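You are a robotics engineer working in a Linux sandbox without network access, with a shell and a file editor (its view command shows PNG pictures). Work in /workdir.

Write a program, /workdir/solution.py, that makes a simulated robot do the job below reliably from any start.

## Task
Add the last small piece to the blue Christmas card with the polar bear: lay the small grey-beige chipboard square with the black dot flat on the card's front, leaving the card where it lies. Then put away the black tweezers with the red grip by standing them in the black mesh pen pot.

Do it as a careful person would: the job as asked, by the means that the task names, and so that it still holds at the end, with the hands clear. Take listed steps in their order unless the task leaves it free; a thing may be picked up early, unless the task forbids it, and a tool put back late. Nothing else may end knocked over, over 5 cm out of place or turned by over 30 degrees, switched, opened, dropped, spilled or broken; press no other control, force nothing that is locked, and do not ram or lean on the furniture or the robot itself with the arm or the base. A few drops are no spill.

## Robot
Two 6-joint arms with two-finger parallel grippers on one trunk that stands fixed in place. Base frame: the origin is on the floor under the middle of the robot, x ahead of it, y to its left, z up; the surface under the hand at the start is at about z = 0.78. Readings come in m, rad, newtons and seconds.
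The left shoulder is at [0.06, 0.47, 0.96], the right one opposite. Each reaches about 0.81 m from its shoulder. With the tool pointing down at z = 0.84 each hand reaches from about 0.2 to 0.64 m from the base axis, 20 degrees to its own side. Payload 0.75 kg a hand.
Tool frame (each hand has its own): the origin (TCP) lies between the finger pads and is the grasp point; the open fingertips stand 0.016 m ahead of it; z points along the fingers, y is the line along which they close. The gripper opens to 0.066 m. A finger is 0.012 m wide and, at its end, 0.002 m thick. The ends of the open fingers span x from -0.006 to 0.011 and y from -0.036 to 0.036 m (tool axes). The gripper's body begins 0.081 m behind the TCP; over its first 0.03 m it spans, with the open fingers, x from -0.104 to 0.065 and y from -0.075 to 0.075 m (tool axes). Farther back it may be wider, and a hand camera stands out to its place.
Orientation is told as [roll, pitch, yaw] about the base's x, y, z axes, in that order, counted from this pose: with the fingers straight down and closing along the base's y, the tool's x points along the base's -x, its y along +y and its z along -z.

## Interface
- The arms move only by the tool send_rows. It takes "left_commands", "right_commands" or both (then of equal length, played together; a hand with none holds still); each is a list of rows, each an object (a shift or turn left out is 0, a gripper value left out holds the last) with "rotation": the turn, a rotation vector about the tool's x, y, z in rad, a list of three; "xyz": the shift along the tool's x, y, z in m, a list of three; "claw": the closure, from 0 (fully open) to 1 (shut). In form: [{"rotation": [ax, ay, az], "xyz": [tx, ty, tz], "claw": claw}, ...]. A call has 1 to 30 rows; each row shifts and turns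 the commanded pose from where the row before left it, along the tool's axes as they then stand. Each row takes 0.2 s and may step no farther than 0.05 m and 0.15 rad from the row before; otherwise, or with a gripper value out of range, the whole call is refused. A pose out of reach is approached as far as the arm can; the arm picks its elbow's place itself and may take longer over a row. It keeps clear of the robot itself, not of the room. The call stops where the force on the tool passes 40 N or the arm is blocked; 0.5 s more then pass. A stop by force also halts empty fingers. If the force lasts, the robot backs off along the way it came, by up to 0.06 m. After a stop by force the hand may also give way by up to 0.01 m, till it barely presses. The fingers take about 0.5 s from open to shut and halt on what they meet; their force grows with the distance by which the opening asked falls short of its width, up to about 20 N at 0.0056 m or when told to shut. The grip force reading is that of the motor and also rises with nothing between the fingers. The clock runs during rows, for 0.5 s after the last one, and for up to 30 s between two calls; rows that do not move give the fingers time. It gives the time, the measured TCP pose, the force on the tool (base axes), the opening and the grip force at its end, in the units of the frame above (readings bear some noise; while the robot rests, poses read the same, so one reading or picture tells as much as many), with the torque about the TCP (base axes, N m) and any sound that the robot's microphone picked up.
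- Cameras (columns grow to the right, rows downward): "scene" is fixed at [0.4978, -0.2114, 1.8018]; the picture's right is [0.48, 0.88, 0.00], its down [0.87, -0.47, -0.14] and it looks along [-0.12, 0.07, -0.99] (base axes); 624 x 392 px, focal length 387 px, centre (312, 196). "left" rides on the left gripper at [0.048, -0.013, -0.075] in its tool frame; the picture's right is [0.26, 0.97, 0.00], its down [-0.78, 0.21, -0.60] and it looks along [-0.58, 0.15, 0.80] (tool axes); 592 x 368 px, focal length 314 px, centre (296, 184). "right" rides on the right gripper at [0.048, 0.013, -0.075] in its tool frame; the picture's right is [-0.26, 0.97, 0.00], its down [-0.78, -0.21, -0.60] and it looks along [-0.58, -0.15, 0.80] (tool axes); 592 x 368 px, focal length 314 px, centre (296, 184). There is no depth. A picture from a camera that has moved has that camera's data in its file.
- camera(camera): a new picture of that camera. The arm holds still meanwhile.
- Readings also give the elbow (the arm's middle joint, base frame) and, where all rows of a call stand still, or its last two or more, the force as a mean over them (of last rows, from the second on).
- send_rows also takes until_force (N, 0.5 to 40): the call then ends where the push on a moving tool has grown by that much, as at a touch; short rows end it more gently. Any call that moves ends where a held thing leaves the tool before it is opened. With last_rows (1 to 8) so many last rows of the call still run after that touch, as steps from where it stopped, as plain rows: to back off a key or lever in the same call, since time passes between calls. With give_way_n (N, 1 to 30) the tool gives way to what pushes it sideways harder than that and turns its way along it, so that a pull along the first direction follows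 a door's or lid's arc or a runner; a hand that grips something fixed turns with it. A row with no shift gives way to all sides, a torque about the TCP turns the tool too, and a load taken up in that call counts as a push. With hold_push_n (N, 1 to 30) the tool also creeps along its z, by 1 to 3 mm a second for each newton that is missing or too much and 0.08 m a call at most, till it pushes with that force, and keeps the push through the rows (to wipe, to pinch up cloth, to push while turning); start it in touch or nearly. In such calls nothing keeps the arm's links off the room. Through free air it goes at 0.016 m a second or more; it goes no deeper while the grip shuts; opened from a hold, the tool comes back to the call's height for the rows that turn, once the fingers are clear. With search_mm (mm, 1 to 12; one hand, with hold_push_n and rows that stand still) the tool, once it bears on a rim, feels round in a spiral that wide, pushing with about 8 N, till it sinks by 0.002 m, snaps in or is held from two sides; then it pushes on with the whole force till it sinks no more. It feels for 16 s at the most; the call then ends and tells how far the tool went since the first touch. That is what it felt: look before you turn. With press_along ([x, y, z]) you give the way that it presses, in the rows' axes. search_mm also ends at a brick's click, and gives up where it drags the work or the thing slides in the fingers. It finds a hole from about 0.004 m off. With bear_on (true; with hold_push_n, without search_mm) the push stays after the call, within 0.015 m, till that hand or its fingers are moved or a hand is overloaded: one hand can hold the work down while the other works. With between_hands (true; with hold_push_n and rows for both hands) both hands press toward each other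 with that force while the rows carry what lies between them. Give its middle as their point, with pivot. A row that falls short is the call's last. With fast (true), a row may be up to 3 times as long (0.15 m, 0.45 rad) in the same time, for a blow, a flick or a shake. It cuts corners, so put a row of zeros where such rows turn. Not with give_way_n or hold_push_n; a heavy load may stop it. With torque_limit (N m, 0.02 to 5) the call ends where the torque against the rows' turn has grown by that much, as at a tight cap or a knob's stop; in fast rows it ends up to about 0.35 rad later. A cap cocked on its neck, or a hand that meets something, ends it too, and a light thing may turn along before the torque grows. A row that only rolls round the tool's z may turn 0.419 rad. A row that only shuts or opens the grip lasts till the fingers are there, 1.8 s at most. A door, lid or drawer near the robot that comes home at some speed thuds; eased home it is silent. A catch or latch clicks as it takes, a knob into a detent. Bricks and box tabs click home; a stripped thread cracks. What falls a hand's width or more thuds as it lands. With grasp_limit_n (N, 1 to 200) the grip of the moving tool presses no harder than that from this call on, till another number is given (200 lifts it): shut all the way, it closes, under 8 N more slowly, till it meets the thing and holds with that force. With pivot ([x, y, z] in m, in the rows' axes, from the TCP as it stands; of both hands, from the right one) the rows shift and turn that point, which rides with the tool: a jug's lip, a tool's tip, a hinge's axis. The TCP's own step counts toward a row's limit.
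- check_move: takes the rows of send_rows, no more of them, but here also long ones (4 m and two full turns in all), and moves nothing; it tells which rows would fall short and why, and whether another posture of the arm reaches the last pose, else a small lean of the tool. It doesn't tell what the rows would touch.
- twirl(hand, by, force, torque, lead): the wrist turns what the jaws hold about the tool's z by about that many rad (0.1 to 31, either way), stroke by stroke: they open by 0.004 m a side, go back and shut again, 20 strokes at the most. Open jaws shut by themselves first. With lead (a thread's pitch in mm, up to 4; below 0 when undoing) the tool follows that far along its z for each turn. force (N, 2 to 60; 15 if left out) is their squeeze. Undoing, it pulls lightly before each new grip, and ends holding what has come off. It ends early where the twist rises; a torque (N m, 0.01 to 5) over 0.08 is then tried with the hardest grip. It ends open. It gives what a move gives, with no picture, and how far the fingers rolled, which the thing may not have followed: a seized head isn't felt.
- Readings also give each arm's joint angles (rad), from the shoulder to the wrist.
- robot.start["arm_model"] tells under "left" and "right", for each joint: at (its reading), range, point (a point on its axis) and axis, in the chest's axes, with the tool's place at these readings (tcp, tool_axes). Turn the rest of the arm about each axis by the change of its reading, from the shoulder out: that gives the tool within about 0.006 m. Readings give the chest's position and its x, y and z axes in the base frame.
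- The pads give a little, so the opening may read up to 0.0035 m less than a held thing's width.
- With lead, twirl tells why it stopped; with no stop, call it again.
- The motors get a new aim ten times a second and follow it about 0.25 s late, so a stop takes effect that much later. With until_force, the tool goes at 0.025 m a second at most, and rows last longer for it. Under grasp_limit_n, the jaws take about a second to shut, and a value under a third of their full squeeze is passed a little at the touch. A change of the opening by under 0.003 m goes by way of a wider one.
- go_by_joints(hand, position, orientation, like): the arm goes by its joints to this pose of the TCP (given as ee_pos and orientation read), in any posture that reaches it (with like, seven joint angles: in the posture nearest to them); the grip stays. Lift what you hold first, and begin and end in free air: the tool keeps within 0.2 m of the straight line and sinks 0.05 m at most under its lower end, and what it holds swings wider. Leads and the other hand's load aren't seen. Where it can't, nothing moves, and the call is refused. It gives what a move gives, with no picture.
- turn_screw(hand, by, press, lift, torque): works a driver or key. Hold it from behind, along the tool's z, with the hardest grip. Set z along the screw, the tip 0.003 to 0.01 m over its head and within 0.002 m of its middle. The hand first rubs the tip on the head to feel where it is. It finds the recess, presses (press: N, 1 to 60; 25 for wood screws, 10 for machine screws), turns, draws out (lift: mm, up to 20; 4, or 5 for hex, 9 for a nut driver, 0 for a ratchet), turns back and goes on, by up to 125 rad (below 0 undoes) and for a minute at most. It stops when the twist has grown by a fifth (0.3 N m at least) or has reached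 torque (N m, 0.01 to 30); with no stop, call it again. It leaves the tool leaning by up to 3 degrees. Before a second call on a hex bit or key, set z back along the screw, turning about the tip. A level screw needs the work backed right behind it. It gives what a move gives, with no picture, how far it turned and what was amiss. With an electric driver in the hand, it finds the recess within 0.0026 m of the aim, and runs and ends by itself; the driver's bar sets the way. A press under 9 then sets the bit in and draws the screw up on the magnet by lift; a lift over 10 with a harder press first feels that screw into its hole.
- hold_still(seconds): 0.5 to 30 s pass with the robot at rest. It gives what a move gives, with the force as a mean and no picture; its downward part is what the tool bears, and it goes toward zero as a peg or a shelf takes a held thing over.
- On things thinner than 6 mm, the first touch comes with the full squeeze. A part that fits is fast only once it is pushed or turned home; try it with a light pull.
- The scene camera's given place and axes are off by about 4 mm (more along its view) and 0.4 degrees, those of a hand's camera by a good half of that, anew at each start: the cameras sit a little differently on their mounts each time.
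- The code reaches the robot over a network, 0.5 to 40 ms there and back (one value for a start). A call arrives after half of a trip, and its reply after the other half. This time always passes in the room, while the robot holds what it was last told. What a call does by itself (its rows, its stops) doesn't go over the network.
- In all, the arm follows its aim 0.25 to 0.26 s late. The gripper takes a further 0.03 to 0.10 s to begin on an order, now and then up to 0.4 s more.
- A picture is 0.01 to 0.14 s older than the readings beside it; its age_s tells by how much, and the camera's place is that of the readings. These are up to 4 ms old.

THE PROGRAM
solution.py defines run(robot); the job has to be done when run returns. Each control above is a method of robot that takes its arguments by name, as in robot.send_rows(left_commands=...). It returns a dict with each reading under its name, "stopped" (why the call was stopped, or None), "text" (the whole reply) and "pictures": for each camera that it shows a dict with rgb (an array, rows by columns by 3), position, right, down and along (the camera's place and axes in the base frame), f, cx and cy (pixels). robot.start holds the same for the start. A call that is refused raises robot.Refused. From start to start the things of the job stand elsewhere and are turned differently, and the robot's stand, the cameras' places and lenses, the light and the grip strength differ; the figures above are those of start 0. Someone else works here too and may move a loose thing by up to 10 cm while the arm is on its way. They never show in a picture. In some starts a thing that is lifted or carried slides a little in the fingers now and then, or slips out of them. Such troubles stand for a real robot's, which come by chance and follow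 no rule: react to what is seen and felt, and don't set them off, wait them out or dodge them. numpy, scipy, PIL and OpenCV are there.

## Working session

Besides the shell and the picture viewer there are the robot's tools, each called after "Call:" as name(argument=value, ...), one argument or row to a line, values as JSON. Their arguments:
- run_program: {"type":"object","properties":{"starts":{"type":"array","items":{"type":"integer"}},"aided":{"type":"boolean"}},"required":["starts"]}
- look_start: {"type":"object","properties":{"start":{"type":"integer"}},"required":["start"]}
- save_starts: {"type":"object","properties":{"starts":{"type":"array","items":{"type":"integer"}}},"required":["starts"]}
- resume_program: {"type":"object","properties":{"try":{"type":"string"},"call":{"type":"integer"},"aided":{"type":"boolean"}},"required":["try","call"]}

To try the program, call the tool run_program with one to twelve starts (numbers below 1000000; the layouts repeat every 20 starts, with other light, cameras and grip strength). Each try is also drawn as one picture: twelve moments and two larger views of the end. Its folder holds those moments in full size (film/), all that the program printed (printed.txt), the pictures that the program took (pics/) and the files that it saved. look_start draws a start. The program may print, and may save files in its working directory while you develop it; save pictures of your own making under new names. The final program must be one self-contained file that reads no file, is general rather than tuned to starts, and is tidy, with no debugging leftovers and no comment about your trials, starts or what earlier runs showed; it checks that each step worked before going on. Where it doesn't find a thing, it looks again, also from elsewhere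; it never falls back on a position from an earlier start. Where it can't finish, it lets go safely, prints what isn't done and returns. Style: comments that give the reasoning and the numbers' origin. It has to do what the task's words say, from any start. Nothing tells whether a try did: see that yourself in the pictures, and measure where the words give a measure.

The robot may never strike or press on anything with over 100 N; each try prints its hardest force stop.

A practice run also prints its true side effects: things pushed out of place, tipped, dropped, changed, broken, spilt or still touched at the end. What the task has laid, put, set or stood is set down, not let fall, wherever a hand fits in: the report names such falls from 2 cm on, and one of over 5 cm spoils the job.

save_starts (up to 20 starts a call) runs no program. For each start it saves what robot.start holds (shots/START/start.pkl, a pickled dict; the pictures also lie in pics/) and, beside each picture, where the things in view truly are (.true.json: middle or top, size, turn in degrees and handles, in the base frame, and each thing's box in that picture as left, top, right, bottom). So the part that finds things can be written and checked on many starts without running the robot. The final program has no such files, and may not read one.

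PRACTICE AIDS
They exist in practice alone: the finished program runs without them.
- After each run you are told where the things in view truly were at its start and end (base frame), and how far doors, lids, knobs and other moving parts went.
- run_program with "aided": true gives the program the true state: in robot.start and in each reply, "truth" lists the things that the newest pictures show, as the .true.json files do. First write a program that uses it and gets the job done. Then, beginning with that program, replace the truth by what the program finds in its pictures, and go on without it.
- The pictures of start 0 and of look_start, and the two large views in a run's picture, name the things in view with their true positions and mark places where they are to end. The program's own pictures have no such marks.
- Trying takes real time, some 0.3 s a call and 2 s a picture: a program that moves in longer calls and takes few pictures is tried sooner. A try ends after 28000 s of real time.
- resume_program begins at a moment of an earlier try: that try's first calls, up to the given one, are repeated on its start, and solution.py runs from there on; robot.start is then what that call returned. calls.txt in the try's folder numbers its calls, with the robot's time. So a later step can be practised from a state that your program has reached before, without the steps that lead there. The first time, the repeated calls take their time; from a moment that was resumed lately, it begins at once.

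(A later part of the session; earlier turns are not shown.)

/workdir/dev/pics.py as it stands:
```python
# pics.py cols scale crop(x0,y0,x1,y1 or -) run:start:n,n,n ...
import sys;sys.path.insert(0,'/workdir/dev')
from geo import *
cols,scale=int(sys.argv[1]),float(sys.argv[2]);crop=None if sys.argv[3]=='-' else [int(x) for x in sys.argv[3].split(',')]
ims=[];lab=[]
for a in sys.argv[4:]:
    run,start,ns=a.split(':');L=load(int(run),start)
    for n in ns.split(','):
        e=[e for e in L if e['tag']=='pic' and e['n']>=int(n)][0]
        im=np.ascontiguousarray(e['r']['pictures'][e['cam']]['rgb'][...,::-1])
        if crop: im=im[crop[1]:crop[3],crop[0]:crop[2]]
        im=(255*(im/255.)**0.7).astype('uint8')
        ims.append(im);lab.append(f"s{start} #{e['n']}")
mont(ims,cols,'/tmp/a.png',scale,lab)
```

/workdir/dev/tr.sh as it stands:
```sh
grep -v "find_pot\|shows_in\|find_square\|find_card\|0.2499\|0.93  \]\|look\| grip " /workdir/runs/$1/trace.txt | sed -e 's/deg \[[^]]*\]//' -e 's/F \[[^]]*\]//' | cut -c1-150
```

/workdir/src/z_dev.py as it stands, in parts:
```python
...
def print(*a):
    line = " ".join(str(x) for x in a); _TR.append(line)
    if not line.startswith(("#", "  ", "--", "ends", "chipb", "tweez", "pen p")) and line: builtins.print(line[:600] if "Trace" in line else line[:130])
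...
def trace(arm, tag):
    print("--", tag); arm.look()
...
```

Call:
run_program(
  starts=[207,208,209,218,219,220,221,222,223,224,225,226],
  aided=true,
)

```text
start 207: the program ran to its end; ended at 179 s after 86 calls; force stops 0; side effects: none; picture: runs/068_start207/film.png
truly, at the start (base frame, m): chipboard square middle [0.41, 0.149, 0.781], turned -99.0 degrees; tweezers middle [0.688, -0.139, 0.791], turned -99.0 degrees; pen pot middle [0.324, -0.271, 0.829], turned -122.0 degrees; ribbon bow middle [0.355, -0.04, 0.783], turned to -4.5 degrees (shut -9.0, open 60.0); ribbon bow middle [0.385, -0.04, 0.786], turned to -0.0 degrees (shut -4.0, open 60.0); card front middle [0.413, -0.053, 0.782], turned to -0.0 degrees (shut 0.0, open 172.0); wax pick middle [0.587, 0.063, 0.79], turned 99.0 degrees
truly, at the end (base frame, m): chipboard square middle [0.425, -0.046, 0.785], turned -127.0 degrees; tweezers middle [0.699, -0.047, 0.79], turned -94.0 degrees; pen pot middle [0.324, -0.271, 0.829], turned -122.0 degrees; card offcut middle [0.525, 0.644, 0.784], turned -95.0 degrees; card offcut middle [0.525, 0.668, 0.784], turned -91.0 degrees; scrap tray middle [0.525, 0.68, 0.792], turned -90.0 degrees
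truly, parts that move: ribbon bow turns from -9 (shut) to 60 (open) degrees: -4.5 at the start, -4.5 to -4.5 on the way, -4.5 at the end; ribbon bow turns from -4 (shut) to 60 (open) degrees: -0 at the start, -4 to -0 on the way, -3.9 at the end; card front turns from 0 (shut) to 172 (open) degrees: -0 at the start, -0 to -0 on the way, -0 at the end; tweezer grip turns from 0 (shut) to 4 (open) degrees: -0 at the start, -0 to -0 on the way, -0 at the end; sequin box lid turns from 0 (shut) to 150 (open) degrees: -0 at the start, -0 to -0 on the way, -0 at the end; ribbon bow turns from -9 (shut) to 60 (open) degrees: -4.4 at the start, -4.5 to -4.4 on the way, -4.5 at the end; ribbon bow turns from -4 (shut) to 60 (open) degrees: -3.3 at the start, -4 to -3.3 on the way, -4 at the end; ribbon bow turns from -9 (shut) to 60 (open) degrees: -4.5 at the start, -4.5 to -4.5 on the way, -4.5 at the end
Setback: stopped in row 10 (left hand): the held thing left the tool; the commanded pose is now the measured one
Setback: the hand does not see the tweezers at the same place as before
Setback: no hand can get at the tweezers
Setback: no hand can get at the tweezers
Setback: no hand can get at the tweezers
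Setback: no hand can get at the tweezers
Setback: no hand can get at the tweezers
Setback: no hand can get at the tweezers
Setback: no hand can get at the tweezers
Setback: no hand can get at the tweezers
Setback: no hand can get at the tweezers
Not done: the tweezers are not seen in the pot.

start 208: the program ran to its end; ended at 146 s after 77 calls; force stops 0; side effects: none; picture: runs/068_start208/film.png
truly, at the start (base frame, m): chipboard square middle [0.402, 0.107, 0.781], turned 41.0 degrees; tweezers middle [0.688, -0.189, 0.791], turned -99.0 degrees; pen pot middle [0.449, -0.304, 0.829], turned -33.0 degrees; card front middle [0.401, -0.133, 0.782], turned to -0.0 degrees (shut 0.0, open 172.0); ribbon bow middle [0.422, -0.11, 0.786], turned to -0.0 degrees (shut -4.0, open 60.0); ribbon bow middle [0.432, -0.081, 0.783], turned to -4.5 degrees (shut -9.0, open 60.0); pointed paper snowflake middle [0.608, -0.33, 0.786], turned -82.0 degrees; wax pick middle [0.587, 0.013, 0.79], turned 99.0 degrees; pick cap middle [0.641, -0.229, 0.791], turned 69.0 degrees; feathery paper snowflake middle [0.637, -0.182, 0.786], turned -72.0 degrees; pointed paper snowflake middle [0.661, -0.228, 0.786], turned -70.0 degrees; tweezer grip middle [0.686, -0.196, 0.796], turned to -0.0 degrees (shut 0.0, open 4.0)
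truly, at the end (base frame, m): chipboard square middle [0.415, -0.153, 0.785], turned -40.0 degrees; tweezers middle [0.431, -0.29, 0.839], turned 148.0 degrees; pen pot middle [0.448, -0.303, 0.829], turned -33.0 degrees; tweezer grip middle [0.432, -0.292, 0.848], turned to -0.0 degrees (shut 0.0, open 4.0); card offcut middle [0.525, 0.594, 0.784], turned -95.0 degrees; scrap tray middle [0.525, 0.63, 0.792], turned -90.0 degrees
truly, parts that move: card front turns from 0 (shut) to 172 (open) degrees: -0 at the start, -0 to -0 on the way, -0 at the end; ribbon bow turns from -4 (shut) to 60 (open) degrees: -0 at the start, -0 to -0 on the way, 0 at the end; ribbon bow turns from -9 (shut) to 60 (open) degrees: -4.5 at the start, -4.5 to -4.5 on the way, -4.5 at the end; tweezer grip turns from 0 (shut) to 4 (open) degrees: -0 at the start, -0 to -0 on the way, -0 at the end; sequin box lid turns from 0 (shut) to 150 (open) degrees: -0 at the start, -0 to -0 on the way, -0 at the end; ribbon bow turns from -9 (shut) to 60 (open) degrees: -3.7 at the start, -4.5 to -3.7 on the way, -4.5 at the end; ribbon bow turns from -4 (shut) to 60 (open) degrees: 0.1 at the start, 0.1 to 0.1 on the way, 0.1 at the end; ribbon bow turns from -4 (shut) to 60 (open) degrees: 0.1 at the start, 0.1 to 0.1 on the way, 0.1 at the end

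start 209: the program ran to its end; ended at 126 s after 69 calls; force stops 0; side effects: none; picture: runs/068_start209/film.png
truly, at the start (base frame, m): chipboard square middle [0.369, 0.217, 0.781], turned 180.0 degrees; tweezers middle [0.688, -0.189, 0.791], turned -99.0 degrees; pen pot middle [0.339, -0.24, 0.829], turned 168.0 degrees; card front middle [0.385, -0.002, 0.782], turned to -0.0 degrees (shut 0.0, open 172.0); ribbon bow middle [0.376, -0.032, 0.786], turned to -0.0 degrees (shut -4.0, open 60.0); ribbon bow middle [0.38, -0.062, 0.783], turned to -4.5 degrees (shut -9.0, open 60.0); wax pick middle [0.587, 0.013, 0.79], turned 99.0 degrees
truly, at the end (base frame, m): chipboard square middle [0.371, 0.014, 0.785], turned 82.0 degrees; christmas card middle [0.387, -0.002, 0.78], turned 76.0 degrees; tweezers middle [0.316, -0.235, 0.84], turned 169.0 degrees; pen pot middle [0.338, -0.24, 0.829], turned 169.0 degrees; tweezer grip middle [0.318, -0.237, 0.848], turned to -0.0 degrees (shut 0.0, open 4.0)
truly, parts that move: card front turns from 0 (shut) to 172 (open) degrees: -0 at the start, -0 to -0 on the way, -0 at the end; ribbon bow turns from -4 (shut) to 60 (open) degrees: -0 at the start, -0 to 0.1 on the way, 0.1 at the end; ribbon bow turns from -9 (shut) to 60 (open) degrees: -4.5 at the start, -4.5 to -4 on the way, -4.5 at the end; tweezer grip turns from 0 (shut) to 4 (open) degrees: -0 at the start, -0 to -0 on the way, -0 at the end; sequin box lid turns from 0 (shut) to 150 (open) degrees: -0 at the start, -0 to -0 on the way, -0 at the end

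start 218: the program ran to its end; ended at 127 s after 72 calls; force stops 0; side effects: none; picture: runs/068_start218/film.png
truly, at the start (base frame, m): chipboard square middle [0.408, 0.212, 0.781], turned -2.0 degrees; tweezers middle [0.688, -0.189, 0.791], turned -99.0 degrees; pen pot middle [0.365, -0.4, 0.829], turned -131.0 degrees; ribbon bow middle [0.34, 0.003, 0.783], turned to -4.5 degrees (shut -9.0, open 60.0); ribbon bow middle [0.37, 0.005, 0.786], turned to -0.0 degrees (shut -4.0, open 60.0); card front middle [0.399, -0.006, 0.782], turned to -0.0 degrees (shut 0.0, open 172.0); wax pick middle [0.587, 0.013, 0.79], turned 99.0 degrees; pointed paper snowflake middle [0.608, -0.33, 0.786], turned -82.0 degrees; pick cap middle [0.641, -0.229, 0.791], turned 69.0 degrees; feathery paper snowflake middle [0.637, -0.182, 0.786], turned -72.0 degrees
truly, at the end (base frame, m): chipboard square middle [0.415, 0.001, 0.785], turned -17.0 degrees; tweezers middle [0.343, -0.411, 0.841], turned -151.0 degrees; pen pot middle [0.365, -0.4, 0.829], turned -132.0 degrees; tweezer grip middle [0.346, -0.41, 0.849], turned to -0.0 degrees (shut 0.0, open 4.0); card offcut middle [0.525, 0.594, 0.784], turned -95.0 degrees; card offcut middle [0.525, 0.618, 0.784], turned -91.0 degrees; scrap tray middle [0.525, 0.63, 0.792], turned -90.0 degrees; card offcut middle [0.525, 0.642, 0.784], turned -87.0 degrees; card offcut middle [0.525, 0.666, 0.784], turned -83.0 degrees
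truly, parts that move: ribbon bow turns from -9 (shut) to 60 (open) degrees: -4.5 at the start, -4.5 to -4.2 on the way, -4.5 at the end; ribbon bow turns from -4 (shut) to 60 (open) degrees: -0 at the start, -0.2 to -0 on the way, 0 at the end; card front turns from 0 (shut) to 172 (open) degrees: -0 at the start, -0 to -0 on the way, -0 at the end; tweezer grip turns from 0 (shut) to 4 (open) degrees: -0 at the start, -0 to -0 on the way, -0 at the end; sequin box lid turns from 0 (shut) to 150 (open) degrees: -0 at the start, -0 to -0 on the way, -0 at the end; ribbon bow turns from -4 (shut) to 60 (open) degrees: 0 at the start, 0 to 0 on the way, 0 at the end

start 219: the program ran to its end; ended at 137 s after 75 calls; force stops 0; side effects: none; picture: runs/068_start219/film.png
truly, at the start (base frame, m): chipboard square middle [0.377, 0.17, 0.781], turned 31.0 degrees; tweezers middle [0.688, -0.189, 0.791], turned -99.0 degrees; pen pot middle [0.425, -0.243, 0.829], turned 155.0 degrees; card front middle [0.395, -0.04, 0.782], turned to -0.0 degrees (shut 0.0, open 172.0); ribbon bow middle [0.424, -0.053, 0.786], turned to -0.0 degrees (shut -4.0, open 60.0); ribbon bow middle [0.454, -0.054, 0.783], turned to -4.5 degrees (shut -9.0, open 60.0); wax pick middle [0.587, 0.013, 0.79], turned 99.0 degrees
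truly, at the end (base frame, m): chipboard square middle [0.378, -0.046, 0.785], turned 54.0 degrees; christmas card middle [0.396, -0.038, 0.78], turned 157.0 degrees; tweezers middle [0.418, -0.24, 0.831], turned -165.0 degrees; pen pot middle [0.423, -0.246, 0.829], turned 153.0 degrees; tweezer grip middle [0.418, -0.244, 0.839], turned to -0.0 degrees (shut 0.0, open 4.0); scrap tray middle [0.525, 0.63, 0.792], turned -90.0 degrees
truly, parts that move: card front turns from 0 (shut) to 172 (open) degrees: -0 at the start, -0 to -0 on the way, -0 at the end; ribbon bow turns from -4 (shut) to 60 (open) degrees: -0 at the start, -0 to 3 on the way, 1 at the end; ribbon bow turns from -9 (shut) to 60 (open) degrees: -4.5 at the start, -4.5 to -4.4 on the way, -4.5 at the end; tweezer grip turns from 0 (shut) to 4 (open) degrees: -0 at the start, -0 to -0 on the way, -0 at the end; sequin box lid turns from 0 (shut) to 150 (open) degrees: -0 at the start, -0 to -0 on the way, -0 at the end; ribbon bow turns from -9 (shut) to 60 (open) degrees: -4.5 at the start, -4.5 to -4.5 on the way, -4.5 at the end

start 220: the program ran to its end; ended at 199 s after 103 calls; force stops 0; side effects: none; picture: runs/068_start220/film.png
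truly, at the start (base frame, m): chipboard square middle [0.379, -0.01, 0.781], turned 29.0 degrees; tweezers middle [0.688, -0.189, 0.791], turned -99.0 degrees; pen pot middle [0.4, -0.276, 0.829], turned -44.0 degrees; card front middle [0.374, -0.136, 0.782], turned to -0.0 degrees (shut 0.0, open 172.0); ribbon bow middle [0.379, -0.196, 0.783], turned to -4.5 degrees (shut -9.0, open 60.0); ribbon bow middle [0.371, -0.167, 0.786], turned to -0.0 degrees (shut -4.0, open 60.0); wax pick middle [0.587, 0.013, 0.79], turned 99.0 degrees; pointed paper snowflake middle [0.608, -0.33, 0.786], turned -82.0 degrees; pick cap middle [0.641, -0.229, 0.791], turned 69.0 degrees; feathery paper snowflake middle [0.637, -0.182, 0.786], turned -72.0 degrees; pointed paper snowflake middle [0.661, -0.228, 0.786], turned -70.0 degrees
truly, at the end (base frame, m): chipboard square middle [0.364, -0.126, 0.785], turned 89.0 degrees; tweezers middle [0.378, -0.27, 0.84], turned 167.0 degrees; pen pot middle [0.4, -0.276, 0.829], turned -44.0 degrees; tweezer grip middle [0.376, -0.275, 0.847], turned to -0.0 degrees (shut 0.0, open 4.0); card offcut middle [0.525, 0.594, 0.784], turned -95.0 degrees; card offcut middle [0.525, 0.618, 0.784], turned -91.0 degrees; scrap tray middle [0.525, 0.63, 0.792], turned -90.0 degrees; card offcut middle [0.525, 0.642, 0.784], turned -87.0 degrees
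truly, parts that move: card front turns from 0 (shut) to 172 (open) degrees: -0 at the start, -0 to -0 on the way, -0 at the end; ribbon bow turns from -9 (shut) to 60 (open) degrees: -4.5 at the start, -4.5 to -4.1 on the way, -4.5 at the end; ribbon bow turns from -4 (shut) to 60 (open) degrees: -0 at the start, -3.6 to -0 on the way, -3.6 at the end; tweezer grip turns from 0 (shut) to 4 (open) degrees: -0 at the start, -0 to 0.5 on the way, -0 at the end; sequin box lid turns from 0 (shut) to 150 (open) degrees: -0 at the start, -0 to -0 on the way, -0 at the end; ribbon bow turns from -9 (shut) to 60 (open) degrees: -4.5 at the start, -4.5 to -4.5 on the way, -4.5 at the end
Setback: the hand does not see the tweezers at the same place as before
Setback: the tweezers had to be pulled nearer first

start 221: the program ran to its end; ended at 361 s after 212 calls; force stops 0; side effects: none; picture: runs/068_start221/film.png
truly, at the start (base frame, m): chipboard square middle [0.404, 0.144, 0.781], turned -39.0 degrees; tweezers middle [0.688, -0.189, 0.791], turned -99.0 degrees; pen pot middle [0.355, -0.306, 0.829], turned 70.0 degrees; card front middle [0.394, 0.001, 0.782], turned to -0.0 degrees (shut 0.0, open 172.0); ribbon bow middle [0.41, -0.025, 0.786], turned to -0.0 degrees (shut -4.0, open 60.0); ribbon bow middle [0.436, -0.042, 0.783], turned to -4.5 degrees (shut -9.0, open 60.0); wax pick middle [0.587, 0.013, 0.79], turned 99.0 degrees
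truly, at the end (base frame, m): chipboard square middle [0.375, 0.003, 0.785], turned -54.0 degrees; christmas card middle [0.395, 0.002, 0.78], turned 125.0 degrees; tweezers middle [0.341, -0.314, 0.841], turned 170.0 degrees; pen pot middle [0.356, -0.308, 0.829], turned 70.0 degrees; tweezer grip middle [0.339, -0.308, 0.848], turned to -0.0 degrees (shut 0.0, open 4.0)
truly, parts that move: card front turns from 0 (shut) to 172 (open) degrees: -0 at the start, -0 to -0 on the way, -0 at the end; ribbon bow turns from -4 (shut) to 60 (open) degrees: -0 at the start, -0 to -0 on the way, 0 at the end; ribbon bow turns from -9 (shut) to 60 (open) degrees: -4.5 at the start, -4.5 to -4.4 on the way, -4.4 at the end; tweezer grip turns from 0 (shut) to 4 (open) degrees: -0 at the start, -0 to 3.6 on the way, -0 at the end; sequin box lid turns from 0 (shut) to 150 (open) degrees: -0 at the start, -0 to -0 on the way, -0 at the end; ribbon bow turns from -4 (shut) to 60 (open) degrees: 0.1 at the start, 0.1 to 0.2 on the way, 0.2 at the end; ribbon bow turns from -9 (shut) to 60 (open) degrees: -4.4 at the start, -4.5 to -4.4 on the way, -4.5 at the end; ribbon bow turns from -9 (shut) to 60 (open) degrees: -4.5 at the start, -4.5 to -4.5 on the way, -4.5 at the end
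Setback: the right hand cannot reach [ 0.695 -0.169  0.803]
Setback: the right hand cannot reach [ 0.697 -0.169  0.803]

start 222: the program ran to its end; ended at 260 s after 165 calls; force stops 0; side effects: none; picture: runs/068_start222/film.png
truly, at the start (base frame, m): chipboard square middle [0.391, 0.155, 0.781], turned 160.0 degrees; tweezers middle [0.688, -0.189, 0.791], turned -99.0 degrees; pen pot middle [0.365, -0.376, 0.829], turned -160.0 degrees; ribbon bow middle [0.341, -0.025, 0.783], turned to -4.5 degrees (shut -9.0, open 60.0); ribbon bow middle [0.366, -0.008, 0.786], turned to -0.0 degrees (shut -4.0, open 60.0); card front middle [0.396, -0.002, 0.782], turned to -0.0 degrees (shut 0.0, open 172.0); pointed paper snowflake middle [0.608, -0.33, 0.786], turned -82.0 degrees; pick cap middle [0.641, -0.23, 0.791], turned 69.0 degrees; pointed paper snowflake middle [0.661, -0.228, 0.786], turned -70.0 degrees; wax pick middle [0.587, 0.013, 0.79], turned 99.0 degrees; gift tag middle [0.639, -0.505, 0.78], turned -94.0 degrees; tweezer grip middle [0.686, -0.196, 0.796], turned to -0.0 degrees (shut 0.0, open 4.0); gift tag middle [0.687, -0.505, 0.78], turned -89.0 degrees; glue bottle middle [0.73, -0.219, 0.811], turned 0.0 degrees
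truly, at the end (base frame, m): chipboard square middle [0.404, 0.012, 0.785], turned 102.0 degrees; tweezers middle [0.335, -0.386, 0.843], turned -140.0 degrees; pen pot middle [0.364, -0.376, 0.829], turned -160.0 degrees; tweezer grip middle [0.34, -0.386, 0.851], turned to -0.0 degrees (shut 0.0, open 4.0); card offcut middle [0.525, 0.594, 0.784], turned -95.0 degrees; card offcut middle [0.525, 0.618, 0.784], turned -91.0 degrees; scrap tray middle [0.525, 0.63, 0.792], turned -90.0 degrees; card offcut middle [0.525, 0.642, 0.784], turned -87.0 degrees; card offcut middle [0.525, 0.666, 0.784], turned -83.0 degrees
truly, parts that move: ribbon bow turns from -9 (shut) to 60 (open) degrees: -4.5 at the start, -4.5 to -3.4 on the way, -3.4 at the end; ribbon bow turns from -4 (shut) to 60 (open) degrees: -0 at the start, -0 to 0.1 on the way, 0.1 at the end; card front turns from 0 (shut) to 172 (open) degrees: -0 at the start, -0 to -0 on the way, -0 at the end; tweezer grip turns from 0 (shut) to 4 (open) degrees: -0 at the start, -0 to -0 on the way, -0 at the end; ribbon bow turns from -9 (shut) to 60 (open) degrees: -4.5 at the start, -4.5 to -4.5 on the way, -4.5 at the end; sequin box lid turns from 0 (shut) to 150 (open) degrees: -0 at the start, -0 to -0 on the way, -0 at the end; ribbon bow turns from -4 (shut) to 60 (open) degrees: 0.1 at the start, 0.1 to 0.2 on the way, 0.2 at the end; ribbon bow turns from -9 (shut) to 60 (open) degrees: -3.8 at the start, -3.8 to -3.8 on the way, -3.8 at the end
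Setback: stopped in row 9 (left hand): the held thing left the tool; the commanded pose is now the measured one
Setback: stopped in row 7 (left hand): the held thing left the tool; the commanded pose is now the measured one
Setback: the square does not lie at its place on the card

start 223: the program ran to its end; ended at 122 s after 67 calls; force stops 0; side effects: none; picture: runs/068_start223/film.png
truly, at the start (base frame, m): chipboard square middle [0.383, 0.049, 0.781], turned -1.0 degrees; tweezers middle [0.688, -0.189, 0.791], turned -99.0 degrees; pen pot middle [0.321, -0.287, 0.829], turned -111.0 degrees; card front middle [0.388, -0.069, 0.782], turned to -0.0 degrees (shut 0.0, open 172.0); ribbon bow middle [0.419, -0.066, 0.786], turned to -0.0 degrees (shut -4.0, open 60.0); ribbon bow middle [0.446, -0.051, 0.783], turned to -4.5 degrees (shut -9.0, open 60.0); wax pick middle [0.587, 0.013, 0.79], turned 99.0 degrees
truly, at the end (base frame, m): chipboard square middle [0.38, -0.09, 0.785], turned 6.0 degrees; tweezers middle [0.304, -0.297, 0.838], turned -127.0 degrees; pen pot middle [0.321, -0.287, 0.829], turned -111.0 degrees; tweezer grip middle [0.307, -0.297, 0.846], turned to -0.0 degrees (shut 0.0, open 4.0); card offcut middle [0.525, 0.594, 0.784], turned -95.0 degrees; card offcut middle [0.525, 0.618, 0.784], turned -91.0 degrees; scrap tray middle [0.525, 0.63, 0.792], turned -90.0 degrees; card offcut middle [0.525, 0.642, 0.784], turned -87.0 degrees; card offcut middle [0.525, 0.666, 0.784], turned -83.0 degrees
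truly, parts that move: card front turns from 0 (shut) to 172 (open) degrees: -0 at the start, -0 to -0 on the way, -0 at the end; ribbon bow turns from -4 (shut) to 60 (open) degrees: -0 at the start, -0 to 0.1 on the way, 0.1 at the end; ribbon bow turns from -9 (shut) to 60 (open) degrees: -4.5 at the start, -4.5 to -4.2 on the way, -4.5 at the end; tweezer grip turns from 0 (shut) to 4 (open) degrees: -0 at the start, -0 to -0 on the way, -0 at the end; sequin box lid turns from 0 (shut) to 150 (open) degrees: -0 at the start, -0 to -0 on the way, -0 at the end

start 224: the program ran to its end; ended at 121 s after 69 calls; force stops 0; side effects: none; picture: runs/068_start224/film.png
truly, at the start (base frame, m): chipboard square middle [0.397, 0.176, 0.781], turned -56.0 degrees; tweezers middle [0.688, -0.189, 0.791], turned -99.0 degrees; pen pot middle [0.422, -0.325, 0.829], turned -126.0 degrees; card front middle [0.393, 0.021, 0.782], turned to -0.0 degrees (shut 0.0, open 172.0); ribbon bow middle [0.406, -0.007, 0.786], turned to -0.0 degrees (shut -4.0, open 60.0); ribbon bow middle [0.428, -0.028, 0.783], turned to -4.5 degrees (shut -9.0, open 60.0); wax pick middle [0.587, 0.013, 0.79], turned 99.0 degrees
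truly, at the end (base frame, m): chipboard square middle [0.374, 0.023, 0.785], turned -62.0 degrees; christmas card middle [0.394, 0.022, 0.78], turned 117.0 degrees; tweezers middle [0.416, -0.315, 0.831], turned -167.0 degrees; pen pot middle [0.422, -0.325, 0.829], turned -126.0 degrees; tweezer grip middle [0.415, -0.32, 0.839], turned to -0.0 degrees (shut 0.0, open 4.0)
truly, parts that move: card front turns from 0 (shut) to 172 (open) degrees: -0 at the start, -0 to -0 on the way, -0 at the end; ribbon bow turns from -4 (shut) to 60 (open) degrees: -0 at the start, -0 to -0 on the way, -0 at the end; ribbon bow turns from -9 (shut) to 60 (open) degrees: -4.5 at the start, -4.5 to -4 on the way, -4.5 at the end; tweezer grip turns from 0 (shut) to 4 (open) degrees: -0 at the start, -0 to -0 on the way, -0 at the end; sequin box lid turns from 0 (shut) to 150 (open) degrees: -0 at the start, -0 to -0 on the way, -0 at the end; ribbon bow turns from -4 (shut) to 60 (open) degrees: -3.2 at the start, -3.6 to -2.6 on the way, -3.6 at the end; ribbon bow turns from -9 (shut) to 60 (open) degrees: -4.5 at the start, -4.5 to -4.5 on the way, -4.5 at the end

start 225: the program ran to its end; ended at 123 s after 63 calls; force stops 0; side effects: none; picture: runs/068_start225/film.png
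truly, at the start (base frame, m): chipboard square middle [0.388, 0.221, 0.781], turned 165.0 degrees; tweezers middle [0.688, -0.189, 0.791], turned -99.0 degrees; pen pot middle [0.441, -0.239, 0.829], turned -70.0 degrees; ribbon bow middle [0.372, -0.069, 0.786], turned to -0.0 degrees (shut -4.0, open 60.0); ribbon bow middle [0.347, -0.086, 0.783], turned to -4.5 degrees (shut -9.0, open 60.0); card front middle [0.402, -0.063, 0.782], turned to -0.0 degrees (shut 0.0, open 172.0); wax pick middle [0.587, 0.013, 0.79], turned 99.0 degrees; pointed paper snowflake middle [0.608, -0.33, 0.786], turned -82.0 degrees; pick cap middle [0.641, -0.229, 0.791], turned 69.0 degrees; feathery paper snowflake middle [0.637, -0.182, 0.786], turned -72.0 degrees; pointed paper snowflake middle [0.661, -0.228, 0.786], turned -70.0 degrees
truly, at the end (base frame, m): chipboard square middle [0.411, -0.05, 0.785], turned 118.0 degrees; tweezers middle [0.427, -0.226, 0.838], turned 143.0 degrees; pen pot middle [0.441, -0.239, 0.829], turned -70.0 degrees; card offcut middle [0.525, 0.594, 0.784], turned -95.0 degrees; card offcut middle [0.525, 0.618, 0.784], turned -91.0 degrees; scrap tray middle [0.525, 0.63, 0.792], turned -90.0 degrees; tweezer grip middle [0.428, -0.227, 0.847], turned to -0.0 degrees (shut 0.0, open 4.0); card offcut middle [0.525, 0.642, 0.784], turned -87.0 degrees; card offcut middle [0.525, 0.666, 0.784], turned -83.0 degrees
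truly, parts that move: ribbon bow turns from -4 (shut) to 60 (open) degrees: -0 at the start, -0 to 0.4 on the way, 0.4 at the end; ribbon bow turns from -9 (shut) to 60 (open) degrees: -4.5 at the start, -4.5 to -3.9 on the way, -4.5 at the end; card front turns from 0 (shut) to 172 (open) degrees: -0 at the start, -0 to -0 on the way, -0 at the end; tweezer grip turns from 0 (shut) to 4 (open) degrees: -0 at the start, -0 to -0 on the way, -0 at the end; sequin box lid turns from 0 (shut) to 150 (open) degrees: -0 at the start, -0 to -0 on the way, -0 at the end

start 226: the program ran to its end; ended at 118 s after 66 calls; force stops 0; side effects: none; picture: runs/068_start226/film.png
truly, at the start (base frame, m): chipboard square middle [0.379, 0.224, 0.781], turned -124.0 degrees; tweezers middle [0.688, -0.189, 0.791], turned -99.0 degrees; pen pot middle [0.442, -0.39, 0.829], turned -121.0 degrees; card front middle [0.384, 0.001, 0.782], turned to -0.0 degrees (shut 0.0, open 172.0); ribbon bow middle [0.412, 0.015, 0.786], turned to -0.0 degrees (shut -4.0, open 60.0); ribbon bow middle [0.431, 0.039, 0.783], turned to -4.5 degrees (shut -9.0, open 60.0); wax pick middle [0.587, 0.013, 0.79], turned 99.0 degrees
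truly, at the end (base frame, m): chipboard square middle [0.38, -0.013, 0.785], turned -150.0 degrees; tweezers middle [0.435, -0.389, 0.83], turned -115.0 degrees; pen pot middle [0.44, -0.388, 0.829], turned -120.0 degrees; tweezer grip middle [0.438, -0.393, 0.837], turned to -0.0 degrees (shut 0.0, open 4.0); card offcut middle [0.525, 0.594, 0.784], turned -95.0 degrees; card offcut middle [0.525, 0.618, 0.784], turned -91.0 degrees; scrap tray middle [0.525, 0.63, 0.792], turned -90.0 degrees
truly, parts that move: card front turns from 0 (shut) to 172 (open) degrees: -0 at the start, -0 to -0 on the way, -0 at the end; ribbon bow turns from -4 (shut) to 60 (open) degrees: -0 at the start, -3.5 to -0 on the way, -3.4 at the end; ribbon bow turns from -9 (shut) to 60 (open) degrees: -4.5 at the start, -4.5 to -4.2 on the way, -4.5 at the end; ribbon bow turns from -4 (shut) to 60 (open) degrees: -0 at the start, -3.4 to -0 on the way, -3.4 at the end; tweezer grip turns from 0 (shut) to 4 (open) degrees: -0 at the start, -0 to 0.4 on the way, -0 at the end; sequin box lid turns from 0 (shut) to 150 (open) degrees: -0 at the start, -0 to -0 on the way, -0 at the end
```

```bash
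cd /workdir && cat dev/teleports.py dev/reach.py; python dev/teleports.py 2>&1 | tail -50
```

```text
import glob,pickle,numpy as np,re
seen={}
for d in sorted(glob.glob('/workdir/runs/*/trace.txt')):
    name=d.split('/')[-2];s=int(name.split('start')[1]);run=int(name[:3])
    if run not in (29,30,31,38,46) and not (run<29 and run>10) and run<48: continue
    last={};mv=[];ok=False
    for l in open(d):
        w=re.search(r' w([\d.]+)/([\d.]+)',l)
        for m in re.finditer(r'(chipboar|tweezers|pen pot|card fro)\[([^\]]*)\] y(\S+) t(\S+)',l):
            ok=True
            p=np.array(m.group(2).split(','),float);k=m.group(1)
            if k in last and np.linalg.norm((p-last[k])[:2])>0.02 and abs(p[2]-last[k][2])<0.007 and w and float(w.group(2))<1: mv.append((k,last[k][:2],p[:2],m.group(3),round(float(np.hypot(*(last[k][:2]-[0.06,-0.47]))),3),round(float(np.hypot(*(p[:2]-[0.06,-0.47]))),3)))
            last[k]=p
    if ok and (s not in seen or mv): seen[s]=(name,mv)
print(len(seen))
for s,(n,mv) in seen.items():
    for m in mv: print(n,*m)
import sys,pickle,numpy as np
sys.path.insert(0,'/workdir')
exec(''.join(open(f'/workdir/src/{n}.py').read() for n in ('a_head','b_see','c_arm','d_job')))
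class R: start=pickle.load(open('/workdir/shots/0/start.pkl','rb'))
arm=Arm(R,'right')
def bottle_gap(pts,dy=0):
    p=pts-[0.73,-0.219+dy,0.811]; a=heading(np.array(91.6*DEG)); s=p@a; r=np.linalg.norm(p-s[:,None]*a,axis=1)
    g=[]
    for s0,s1,rad in ((-0.0625,0.045,0.0255),(0.045,0.075,0.013),(0.075,0.096,0.005)):
        ds=np.maximum(s0-s,s-s1); dr=r-rad
        g.append(np.where((ds<0)&(dr<0),np.maximum(ds,dr),np.hypot(np.maximum(ds,0),np.maximum(dr,0))).min())
    return min(g)
if __name__=='__main__':
  b=30*DEG
  for pitch in (26,34,38,42,50):
    for roll in (0,-8,-16):
        o=[]
        for yaw in (0,15,30,40,50,60,70,80):
            ax=hand_axes(yaw*DEG,pitch*DEG,roll*DEG); best=0
            for d in np.arange(0.62,0.82,0.001):
                pl=arm.shoulder+heading(np.array(b))*d; pl[2]=MAT_Z
                if arm.reaches(touching(pl,ax,0.025),ax): best=d; j=arm.joints_for(touching(pl,ax,0.025),ax)
            o.append(f"{best*1e3:.0f}/{j[4]/DEG:2.0f}")
        print(pitch,roll,' '.join(o))
164
014_start46 tweezers [ 0.688 -0.189] [ 0.687 -0.12 ] -97.0 0.688 0.718
015_start60 pen pot [ 0.4   -0.276] [ 0.321 -0.306] -38.0 0.391 0.308
018_start84 tweezers [ 0.356 -0.31 ] [ 0.312 -0.275] -117.0 0.336 0.319
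046_start170 tweezers [ 0.688 -0.139] [ 0.706 -0.049] -94.0 0.71 0.771
048_start171 tweezers [ 0.362 -0.233] [ 0.381 -0.246] -91.0 0.384 0.391
048_start174 tweezers [ 0.688 -0.189] [ 0.697 -0.104] -94.0 0.688 0.735
064_start200 tweezers [ 0.688 -0.189] [ 0.687 -0.112] -96.0 0.688 0.722
064_start201 tweezers [ 0.688 -0.189] [ 0.706 -0.127] -95.0 0.688 0.731
064_start204 tweezers [ 0.688 -0.189] [ 0.687 -0.094] -96.0 0.688 0.731
064_start205 tweezers [ 0.688 -0.189] [ 0.702 -0.093] -97.0 0.688 0.745
068_start207 tweezers [ 0.688 -0.139] [ 0.699 -0.047] -94.0 0.71 0.766
067_start213 tweezers [ 0.688 -0.189] [ 0.712 -0.106] -94.0 0.688 0.747
067_start214 tweezers [ 0.688 -0.189] [ 0.706 -0.114] -93.0 0.688 0.738
068_start220 tweezers [ 0.688 -0.189] [ 0.692 -0.091] -96.0 0.688 0.737
```

```bash
cd /workdir && sh dev/tr.sh 068_start221 | awk '/find_tweezers/{f=1} f' | grep -v set_opening | head -60
```

```text
    find_tweezers [ 689.1 -200.8  786. ] y76.0
    find_tweezers [ 689.1 -200.8  786. ] y76.0
#34(1) t61.3 r move to [ 0.6324 -0.3087  0.8764] err [-1.2 -0.6 -1.8]   w66.0/0.0  
    find_tweezers [ 678.3 -216.2  786. ] y80.0
#36(1) t62.8 r move to [ 0.6435 -0.2812  0.8458] err [ 0.3 -0.5 -1.1]   w66.0/0.1  
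    find_tweezers [ 676.2 -214.3  786. ] y80.0
#37(0) t62.8 r level twist [ 3.8  4.5 -0.8] rise 5.9 w66.0/0.1  
    find_tweezers [ 683.2 -193.5  786. ] y76.0
#40(2) t71.6 r move to [ 0.6795 -0.1971  0.8203] err [ 0.3  0.9 -0.8]   w26.1/0.1  
    find_tweezers [ 689.7 -183.9  786. ] y76.0
#43(2) t76.1 r move to [ 0.686  -0.1875  0.8203] err [-0.3  0.2  1.3]   w26.1/0.1  
    find_tweezers [ 689.4 -185.   786. ] y76.0
#46(2) t79.3 r touch_down to [ 0.6857 -0.1887  0.8073] err [ 2.5 -0.3  4.1]   w26.1/0.2  
#47(1) t80.9 r move to [ 0.6882 -0.189   0.8244] err [-0.5  0.4 -2.3]   w26.1/0.0  tweezers[0.688, -0.189, 0.791] y-100.0 t2
#52(4) t90.8 r move to [ 0.6879 -0.1799  0.8201] err [ 1.7 -0.8  2.3]   w23.1/0.1  
    find_tweezers [ 690.5 -185.2  786. ] y76.0
#55(2) t95.6 r touch_down to [ 0.689  -0.18    0.8071] err [3.3 0.2 4.2]   w23.1/0.4  
#58(3) t99.9 r move to [ 0.6923 -0.1798  0.8243] err [0.7 0.7 1.1]   w23.1/0.0  tweezers[0.69, -0.19, 0.79] y-101.0 t0
#60(1) t102.9 r move to [ 0.6902 -0.1752  0.8199] err [-0.9 -0.7 -1.4]   w20.1/0.1  
    find_tweezers [ 691.5 -185.9  786. ] y74.0
#62(1) t105.2 r move to [ 0.6912 -0.1759  0.8199] err [ 1.1  0.7 -1.1]   w20.1/0.1  
    find_tweezers [ 691.8 -186.1  786. ] y76.0
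#65(2) t108.4 r touch_down to [ 0.6915 -0.1761  0.8069] err [2.7 1.  4.5]   w20.1/1.0  
#67(2) t112.2 r move to [ 0.6942 -0.1751  0.8244] err [ 0.   0.1 -2.2]   w20.1/0.1  tweezers[0.69, -0.19, 0.79] y-102.0 t0
#70(2) t117.8 r move to [ 0.6934 -0.1683  0.8199] err [ 0.3 -0.5  0.3]   w20.1/0.1  
    find_tweezers [ 692.9 -186.4  786. ] y80.0
#71(0) t117.8 r touch_down to [ 0.6945 -0.1686  0.8069] err [-0.8 -0.2 13.3]   w20.1/0.1 ! 
Setback: the right hand cannot reach [ 0.695 -0.169  0.803]
#73(1) t127.1 r move to [ 0.2501 -0.52    1.1   ] err [ 1.   1.1 -0.2]   w20.1/0.1  
    find_tweezers [ 691.3 -201.9  786. ] y72.0
    find_tweezers [ 691.3 -201.9  786. ] y72.0
#77(1) t137.3 r move to [ 0.6272 -0.3056  0.8764] err [-0.2 -0.9  0.1]   w66.0/0.1  
    find_tweezers [ 680.2 -215.3  786. ] y76.0
#79(1) t138.7 r move to [ 0.641  -0.2778  0.8458] err [0.3 0.3 0.6]   w66.0/0.0  
    find_tweezers [ 678.8 -212.1  786. ] y76.0
#80(0) t138.7 r level twist [ 4.   4.3 -0.4] rise 5.6 w66.0/0.0  
    find_tweezers [ 685.6 -193.   786. ] y74.0
#83(2) t148.0 r move to [ 0.6818 -0.1965  0.8203] err [0.  0.2 0.4]   w26.1/0.0  
    find_tweezers [ 690.8 -187.   786. ] y74.0
#85(1) t151.1 r move to [ 0.687  -0.1904  0.8203] err [0.6 0.9 1.3]   w26.1/0.1  
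    find_tweezers [ 691.6 -186.3  786. ] y72.0
#88(2) t155.9 r touch_down to [ 0.6878 -0.1898  0.8073] err [ 3.8 -0.3  7.1]   w26.1/0.0  tweezers[0.691, -0.19, 0.79] y-103.0 t0
#90(2) t160.1 r move to [ 0.6916 -0.1901  0.8274] err [-0.5 -0.6 -2.5]   w26.1/0.1  tweezers[0.692, -0.191, 0.79] y-104.0 t0
#92(1) t163.2 r move to [ 0.6903 -0.1811  0.8201] err [ 0.2 -0.4  0.5]   w23.1/0.1  
    find_tweezers [ 693.7 -186.6  786. ] y72.0
#97(4) t170.2 r move to [ 0.6923 -0.1815  0.8201] err [ 1.3 -0.3  1.6]   w23.1/0.0  
    find_tweezers [ 693.9 -185.9  786. ] y72.0
#100(2) t175.1 r touch_down to [ 0.6925 -0.1808  0.8071] err [2.9 1.1 8.8]   w23.1/0.0  
#102(2) t179.2 r move to [ 0.6954 -0.1797  0.8289] err [-0.7  0.4 -1.8]   w23.1/0.0  
#106(3) t186.5 r move to [ 0.6939 -0.176   0.8199] err [0.6 0.2 0.4]   w20.1/0.1  
    find_tweezers [ 693.9 -187.   786. ] y74.0
#109(2) t189.8 r touch_down to [ 0.6939 -0.177   0.8069] err [1.2 0.3 4.8]   w20.1/0.1  
#111(2) t193.5 r move to [ 0.6951 -0.1767  0.8247] err [-0.6  0.1 -2.5]   w20.1/0.1  
#113(1) t196.9 r move to [ 0.6961 -0.1693  0.8199] err [ 0.4 -0.9  0.3]   w20.1/0.1  
    find_tweezers [ 694.7 -186.5  786. ] y78.0
#114(0) t196.9 r touch_down to [ 0.6969 -0.1689  0.8069] err [-0.4 -1.3 13.3]   w20.1/0.1 ! 
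Setback: the right hand cannot reach [ 0.697 -0.169  0.803]
#116(1) t206.2 r move to [ 0.2501 -0.52    1.1   ] err [ 1.2  0.4 -0.9]   w20.1/0.0  
    find_tweezers [ 692.8 -202.4  786. ] y72.0
    find_tweezers [ 692.8 -202.4  786. ] y72.0
```

```bash
cd /workdir && sh dev/tr.sh 068_start221 | awk '/#116/{f=1} f' | grep -v set_opening | head -40; python dev/pics.py 3 0.87 - 68:221:41,44,53,63,86,98
```

```text
#116(1) t206.2 r move to [ 0.2501 -0.52    1.1   ] err [ 1.2  0.4 -0.9]   w20.1/0.0  
    find_tweezers [ 692.8 -202.4  786. ] y72.0
    find_tweezers [ 692.8 -202.4  786. ] y72.0
#120(1) t216.6 r move to [ 0.6288 -0.3061  0.8764] err [ 0.3 -1.   1. ]   w66.0/0.0  
    find_tweezers [ 682.  -215.3  786. ] y74.0
#122(1) t218.1 r move to [ 0.6428 -0.2778  0.8458] err [-0.1  0.2  0.1]   w66.0/0.1  
    find_tweezers [ 679.7 -212.7  786. ] y74.0
#123(0) t218.1 r level twist [4.  4.2 0.1] rise 6.2 w66.0/0.1  
    find_tweezers [ 686.9 -191.6  786. ] y72.0
#125(1) t224.9 r move to [ 0.6829 -0.1949  0.8203] err [-1.   1.1 -1.2]   w25.7/0.0  
    find_tweezers [ 695.1 -184.1  786. ] y72.0
#127(1) t228.1 r move to [ 0.6912 -0.1875  0.8203] err [1.3 0.7 0.7]   w25.7/0.1  
    find_tweezers [ 695.  -184.7  786. ] y72.0
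#130(2) t231.2 r touch_down to [ 0.6911 -0.1881  0.8073] err [0.8 1.5 5.3]   w25.7/0.2  
#131(1) t232.8 r move to [ 0.6919 -0.1866  0.8256] err [0.2 1.  2. ]   w25.7/0.0  
#133(1) t236.7 r move to [ 0.6939 -0.1795  0.8201] err [ 0.2  0.8 -0.4]   w22.8/0.0  
    find_tweezers [ 695.7 -184.7  786. ] y72.0
#136(2) t241.5 r touch_down to [ 0.6946 -0.1795  0.8071] err [2.7 1.  5.7]   w23.1/0.2  
#138(2) t244.4 r move to [ 0.6973 -0.1785  0.8258] err [1.5 1.2 1.3]   w22.8/0.1  
#141(2) t250.1 r move to [ 0.6961 -0.1747  0.8199] err [-0.   0.6  1.1]   w19.8/0.1  
    find_tweezers [ 695.2 -186.1  786. ] y78.0
#144(2) t253.4 r touch_down to [ 0.6955 -0.1761  0.8069] err [0.7 1.4 5.5]   w20.5/1.2  
#145(1) t255.0 r move to [ 0.6962 -0.1747  0.8254] err [-2.   0.6 -3. ]   w19.8/0.1  
#147(1) t258.9 r move to [ 0.698  -0.1685  0.8199] err [-1.2 -0.2 -0.8]   w19.8/0.0  
    find_tweezers [ 693.7 -188.1  786. ] y78.0
#150(2) t262.1 r touch_down to [ 0.6966 -0.1705  0.8069] err [-0.9  1.1  5.9]   w19.8/0.4  
#151(1) t263.6 r move to [ 0.6957 -0.1694  0.8258] err [0.1 0.1 0.7]   w19.8/0.1  
#156(4) t274.8 r move to [ 0.6836 -0.2104  0.8199] err [-3.   0.2 -2.7]   w19.8/0.0  
    find_tweezers [ 695.5 -181.3  786. ] y82.0
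#159(2) t279.0 r move to [ 0.6854 -0.2037  0.8199] err [-1.  -0.2  0.3]   w19.8/0.1  
    find_tweezers [ 696.6 -181.3  786. ] y80.0
#164(4) t286.2 r move to [ 0.6865 -0.2037  0.8199] err [-0.4 -0.8 -1.5]   w19.8/0.1  tweezers[0.697, -0.19, 0.794] y-107.0 t90
    find_tweezers [ 689. -186.  786.] y82.0
#167(2) t292.4 r touch_down to [ 0.6789 -0.2084  0.8069] err [3.1 1.  4.9]   w20.1/0.1  
#168(1) t293.8 r move to [ 0.682  -0.2074  0.8248] err [0.6 0.6 0.5]   w19.8/0.1  
#171(2) t300.4 r move to [ 0.6851 -0.1894  0.8203] err [ 0.8 -0.4 -0.9]   w25.7/0.0  
    find_tweezers [ 689.5 -185.7  786. ] y94.0
#174(2) t305.2 r touch_down to [ 0.6856 -0.1891  0.8073] err [ 1.9 -0.   5.5]   w25.7/0.0  
    find_tweezers [ 681.6 -198.   786. ] y92.0
#176(1) t307.9 r move to [ 0.6776 -0.2013  0.8203] err [0.1 0.6 1.3]   w25.7/0.0  tweezers[0.696, -0.19, 0.794] y-107.0 t90
```

View /tmp/a.png

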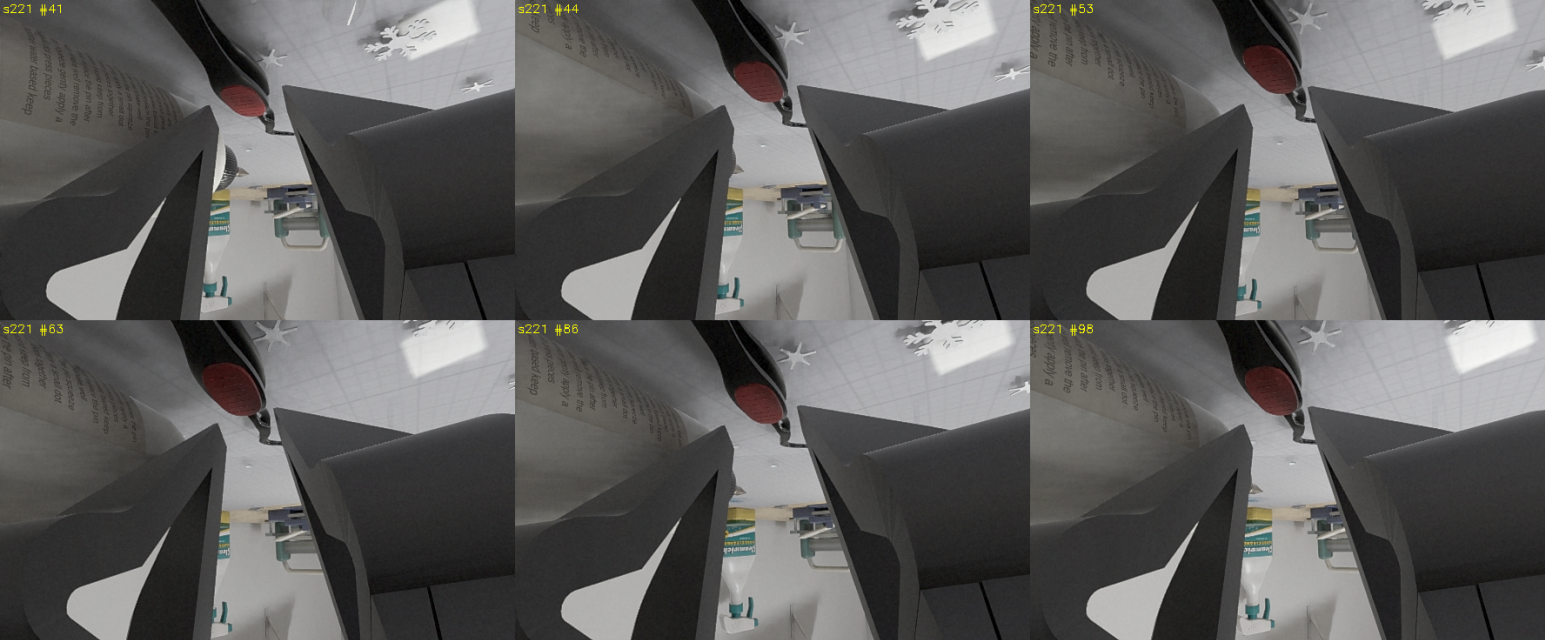

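```bash
cd /workdir && cat > dev/early.py <<'EOF'
import glob,re,numpy as np,sys
np.set_printoptions(suppress=True,linewidth=200,precision=2)
rows={'find_tweezers':[], 'find_square':[]}
for f in sorted(glob.glob('/workdir/runs/*/trace.txt')):
    name=f.split('/')[-2];run=int(name[:3])
    if run<int(sys.argv[1]): continue
    L=open(f).read().split('\n');cur=None;done=set()
    for l in L:
        m=re.search(r'level twist \[(.*?)\] rise (\S+)',l)
        if m: cur=dict(tw=np.array(m[1].split(),float),rise=float(m[2]),p=[],name=name);continue
        if cur is None: continue
        m=re.match(r'\s+(find_tweezers|find_square) \[(.*)\] y(\S+)',l)
        if m: cur['k']=m[1];cur['p'].append(np.array(m[2].split(),float))
        if 'Setback' in l: cur=None
        elif 'touch_down' in l:
            if '!' not in l and cur['k'] not in done and len(cur['p'])>1:
                cur['early']=float(re.search(r'err \[(.*?)\]',l)[1].split()[2]);rows[cur['k']].append(cur);done.add(cur['k'])
            cur=None
R=[r for r in rows['find_tweezers'] if abs(r['p'][0][0]-690)<25]
h=np.array([np.cos(1.2),np.sin(1.2),0])
X=np.array([[(r['p'][-1]-r['p'][0])@h,*r['tw'][:2],r['rise'],1] for r in R]);y=np.array([r['early'] for r in R])
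print(len(y),'early',y.mean(),y.std(),np.sort(y)[:5],np.sort(y)[-10:])
for cols in([0,4],[1,2,4],[3,4],[0,3,4],[0,1,2,3,4]):
    c=np.linalg.lstsq(X[:,cols],y,rcond=None)[0];e=y-X[:,cols]@c;print(cols,c,e.std(),np.sort(e)[-5:])
for i in np.argsort(-y)[:8]: print(R[i]['name'],y[i],X[i])
y=np.array([r['early'] for r in rows['find_square']]);print('square',len(y),y.mean(),y.std(),np.sort(y)[:4],np.sort(y)[-6:])
EOF
python dev/early.py 29
```

```text
Traceback (most recent call last):
  File "/workdir/dev/early.py", line 16, in <module>
    if '!' not in l and cur['k'] not in done and len(cur['p'])>1:
                        ~~~^^^^^
KeyError: 'k'
```

```bash
cd /workdir && sed -i "s/if '!' not in l and cur\['k'\] not in done and len(cur\['p'\])>1/if '!' not in l and len(cur['p'])>1 and cur['k'] not in done/" dev/early.py && python dev/early.py 29
```

```text
121 early 0.9793388429752067 1.6884594844532055 [-3.6 -2.5 -2.4 -2.  -1.6] [3.4 3.5 3.7 3.7 4.  4.  4.1 5.  5.5 5.6]
[0, 4] [0.23 0.87] 1.451305509519343 [2.82 2.98 3.28 3.87 4.3 ]
[1, 2, 4] [-0.23  0.35  0.91] 1.6200134432331466 [3.12 3.25 3.66 4.39 4.48]
[3, 4] [0.05 0.9 ] 1.677094738199646 [3.02 3.03 3.97 4.45 4.5 ]
[0, 3, 4] [0.23 0.06 0.76] 1.4316047827188036 [2.83 2.98 3.18 3.8  4.15]
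[0, 1, 2, 3, 4] [ 0.16 -1.03  0.71  0.4   0.15] 1.2057713370209913 [2.8  3.16 3.18 3.21 3.85]
064_start202 5.6 [1.92 1.6  1.9  4.   1.  ]
052_start174 5.5 [5.97 0.3  0.5  2.9  1.  ]
067_start216 5.0 [1.19 0.1  1.3  2.6  1.  ]
068_start221 4.1 [10.17  3.8   4.5   5.9   1.  ]
038_start156 4.0 [ 1.4 -0.   0.8  1.4  1. ]
064_start197 4.0 [ 0.67 -2.2  -1.9   1.6   1.  ]
058_start174 3.7 [3.99 1.3  1.3  0.4  1.  ]
064_start194 3.7 [ 2.01  0.1  -0.9   4.5   1.  ]
square 127 -0.6354330708661418 1.2359145014803046 [-4.1 -3.1 -2.9 -2.6] [1.4 1.6 1.8 2.4 2.6 5.6]
```

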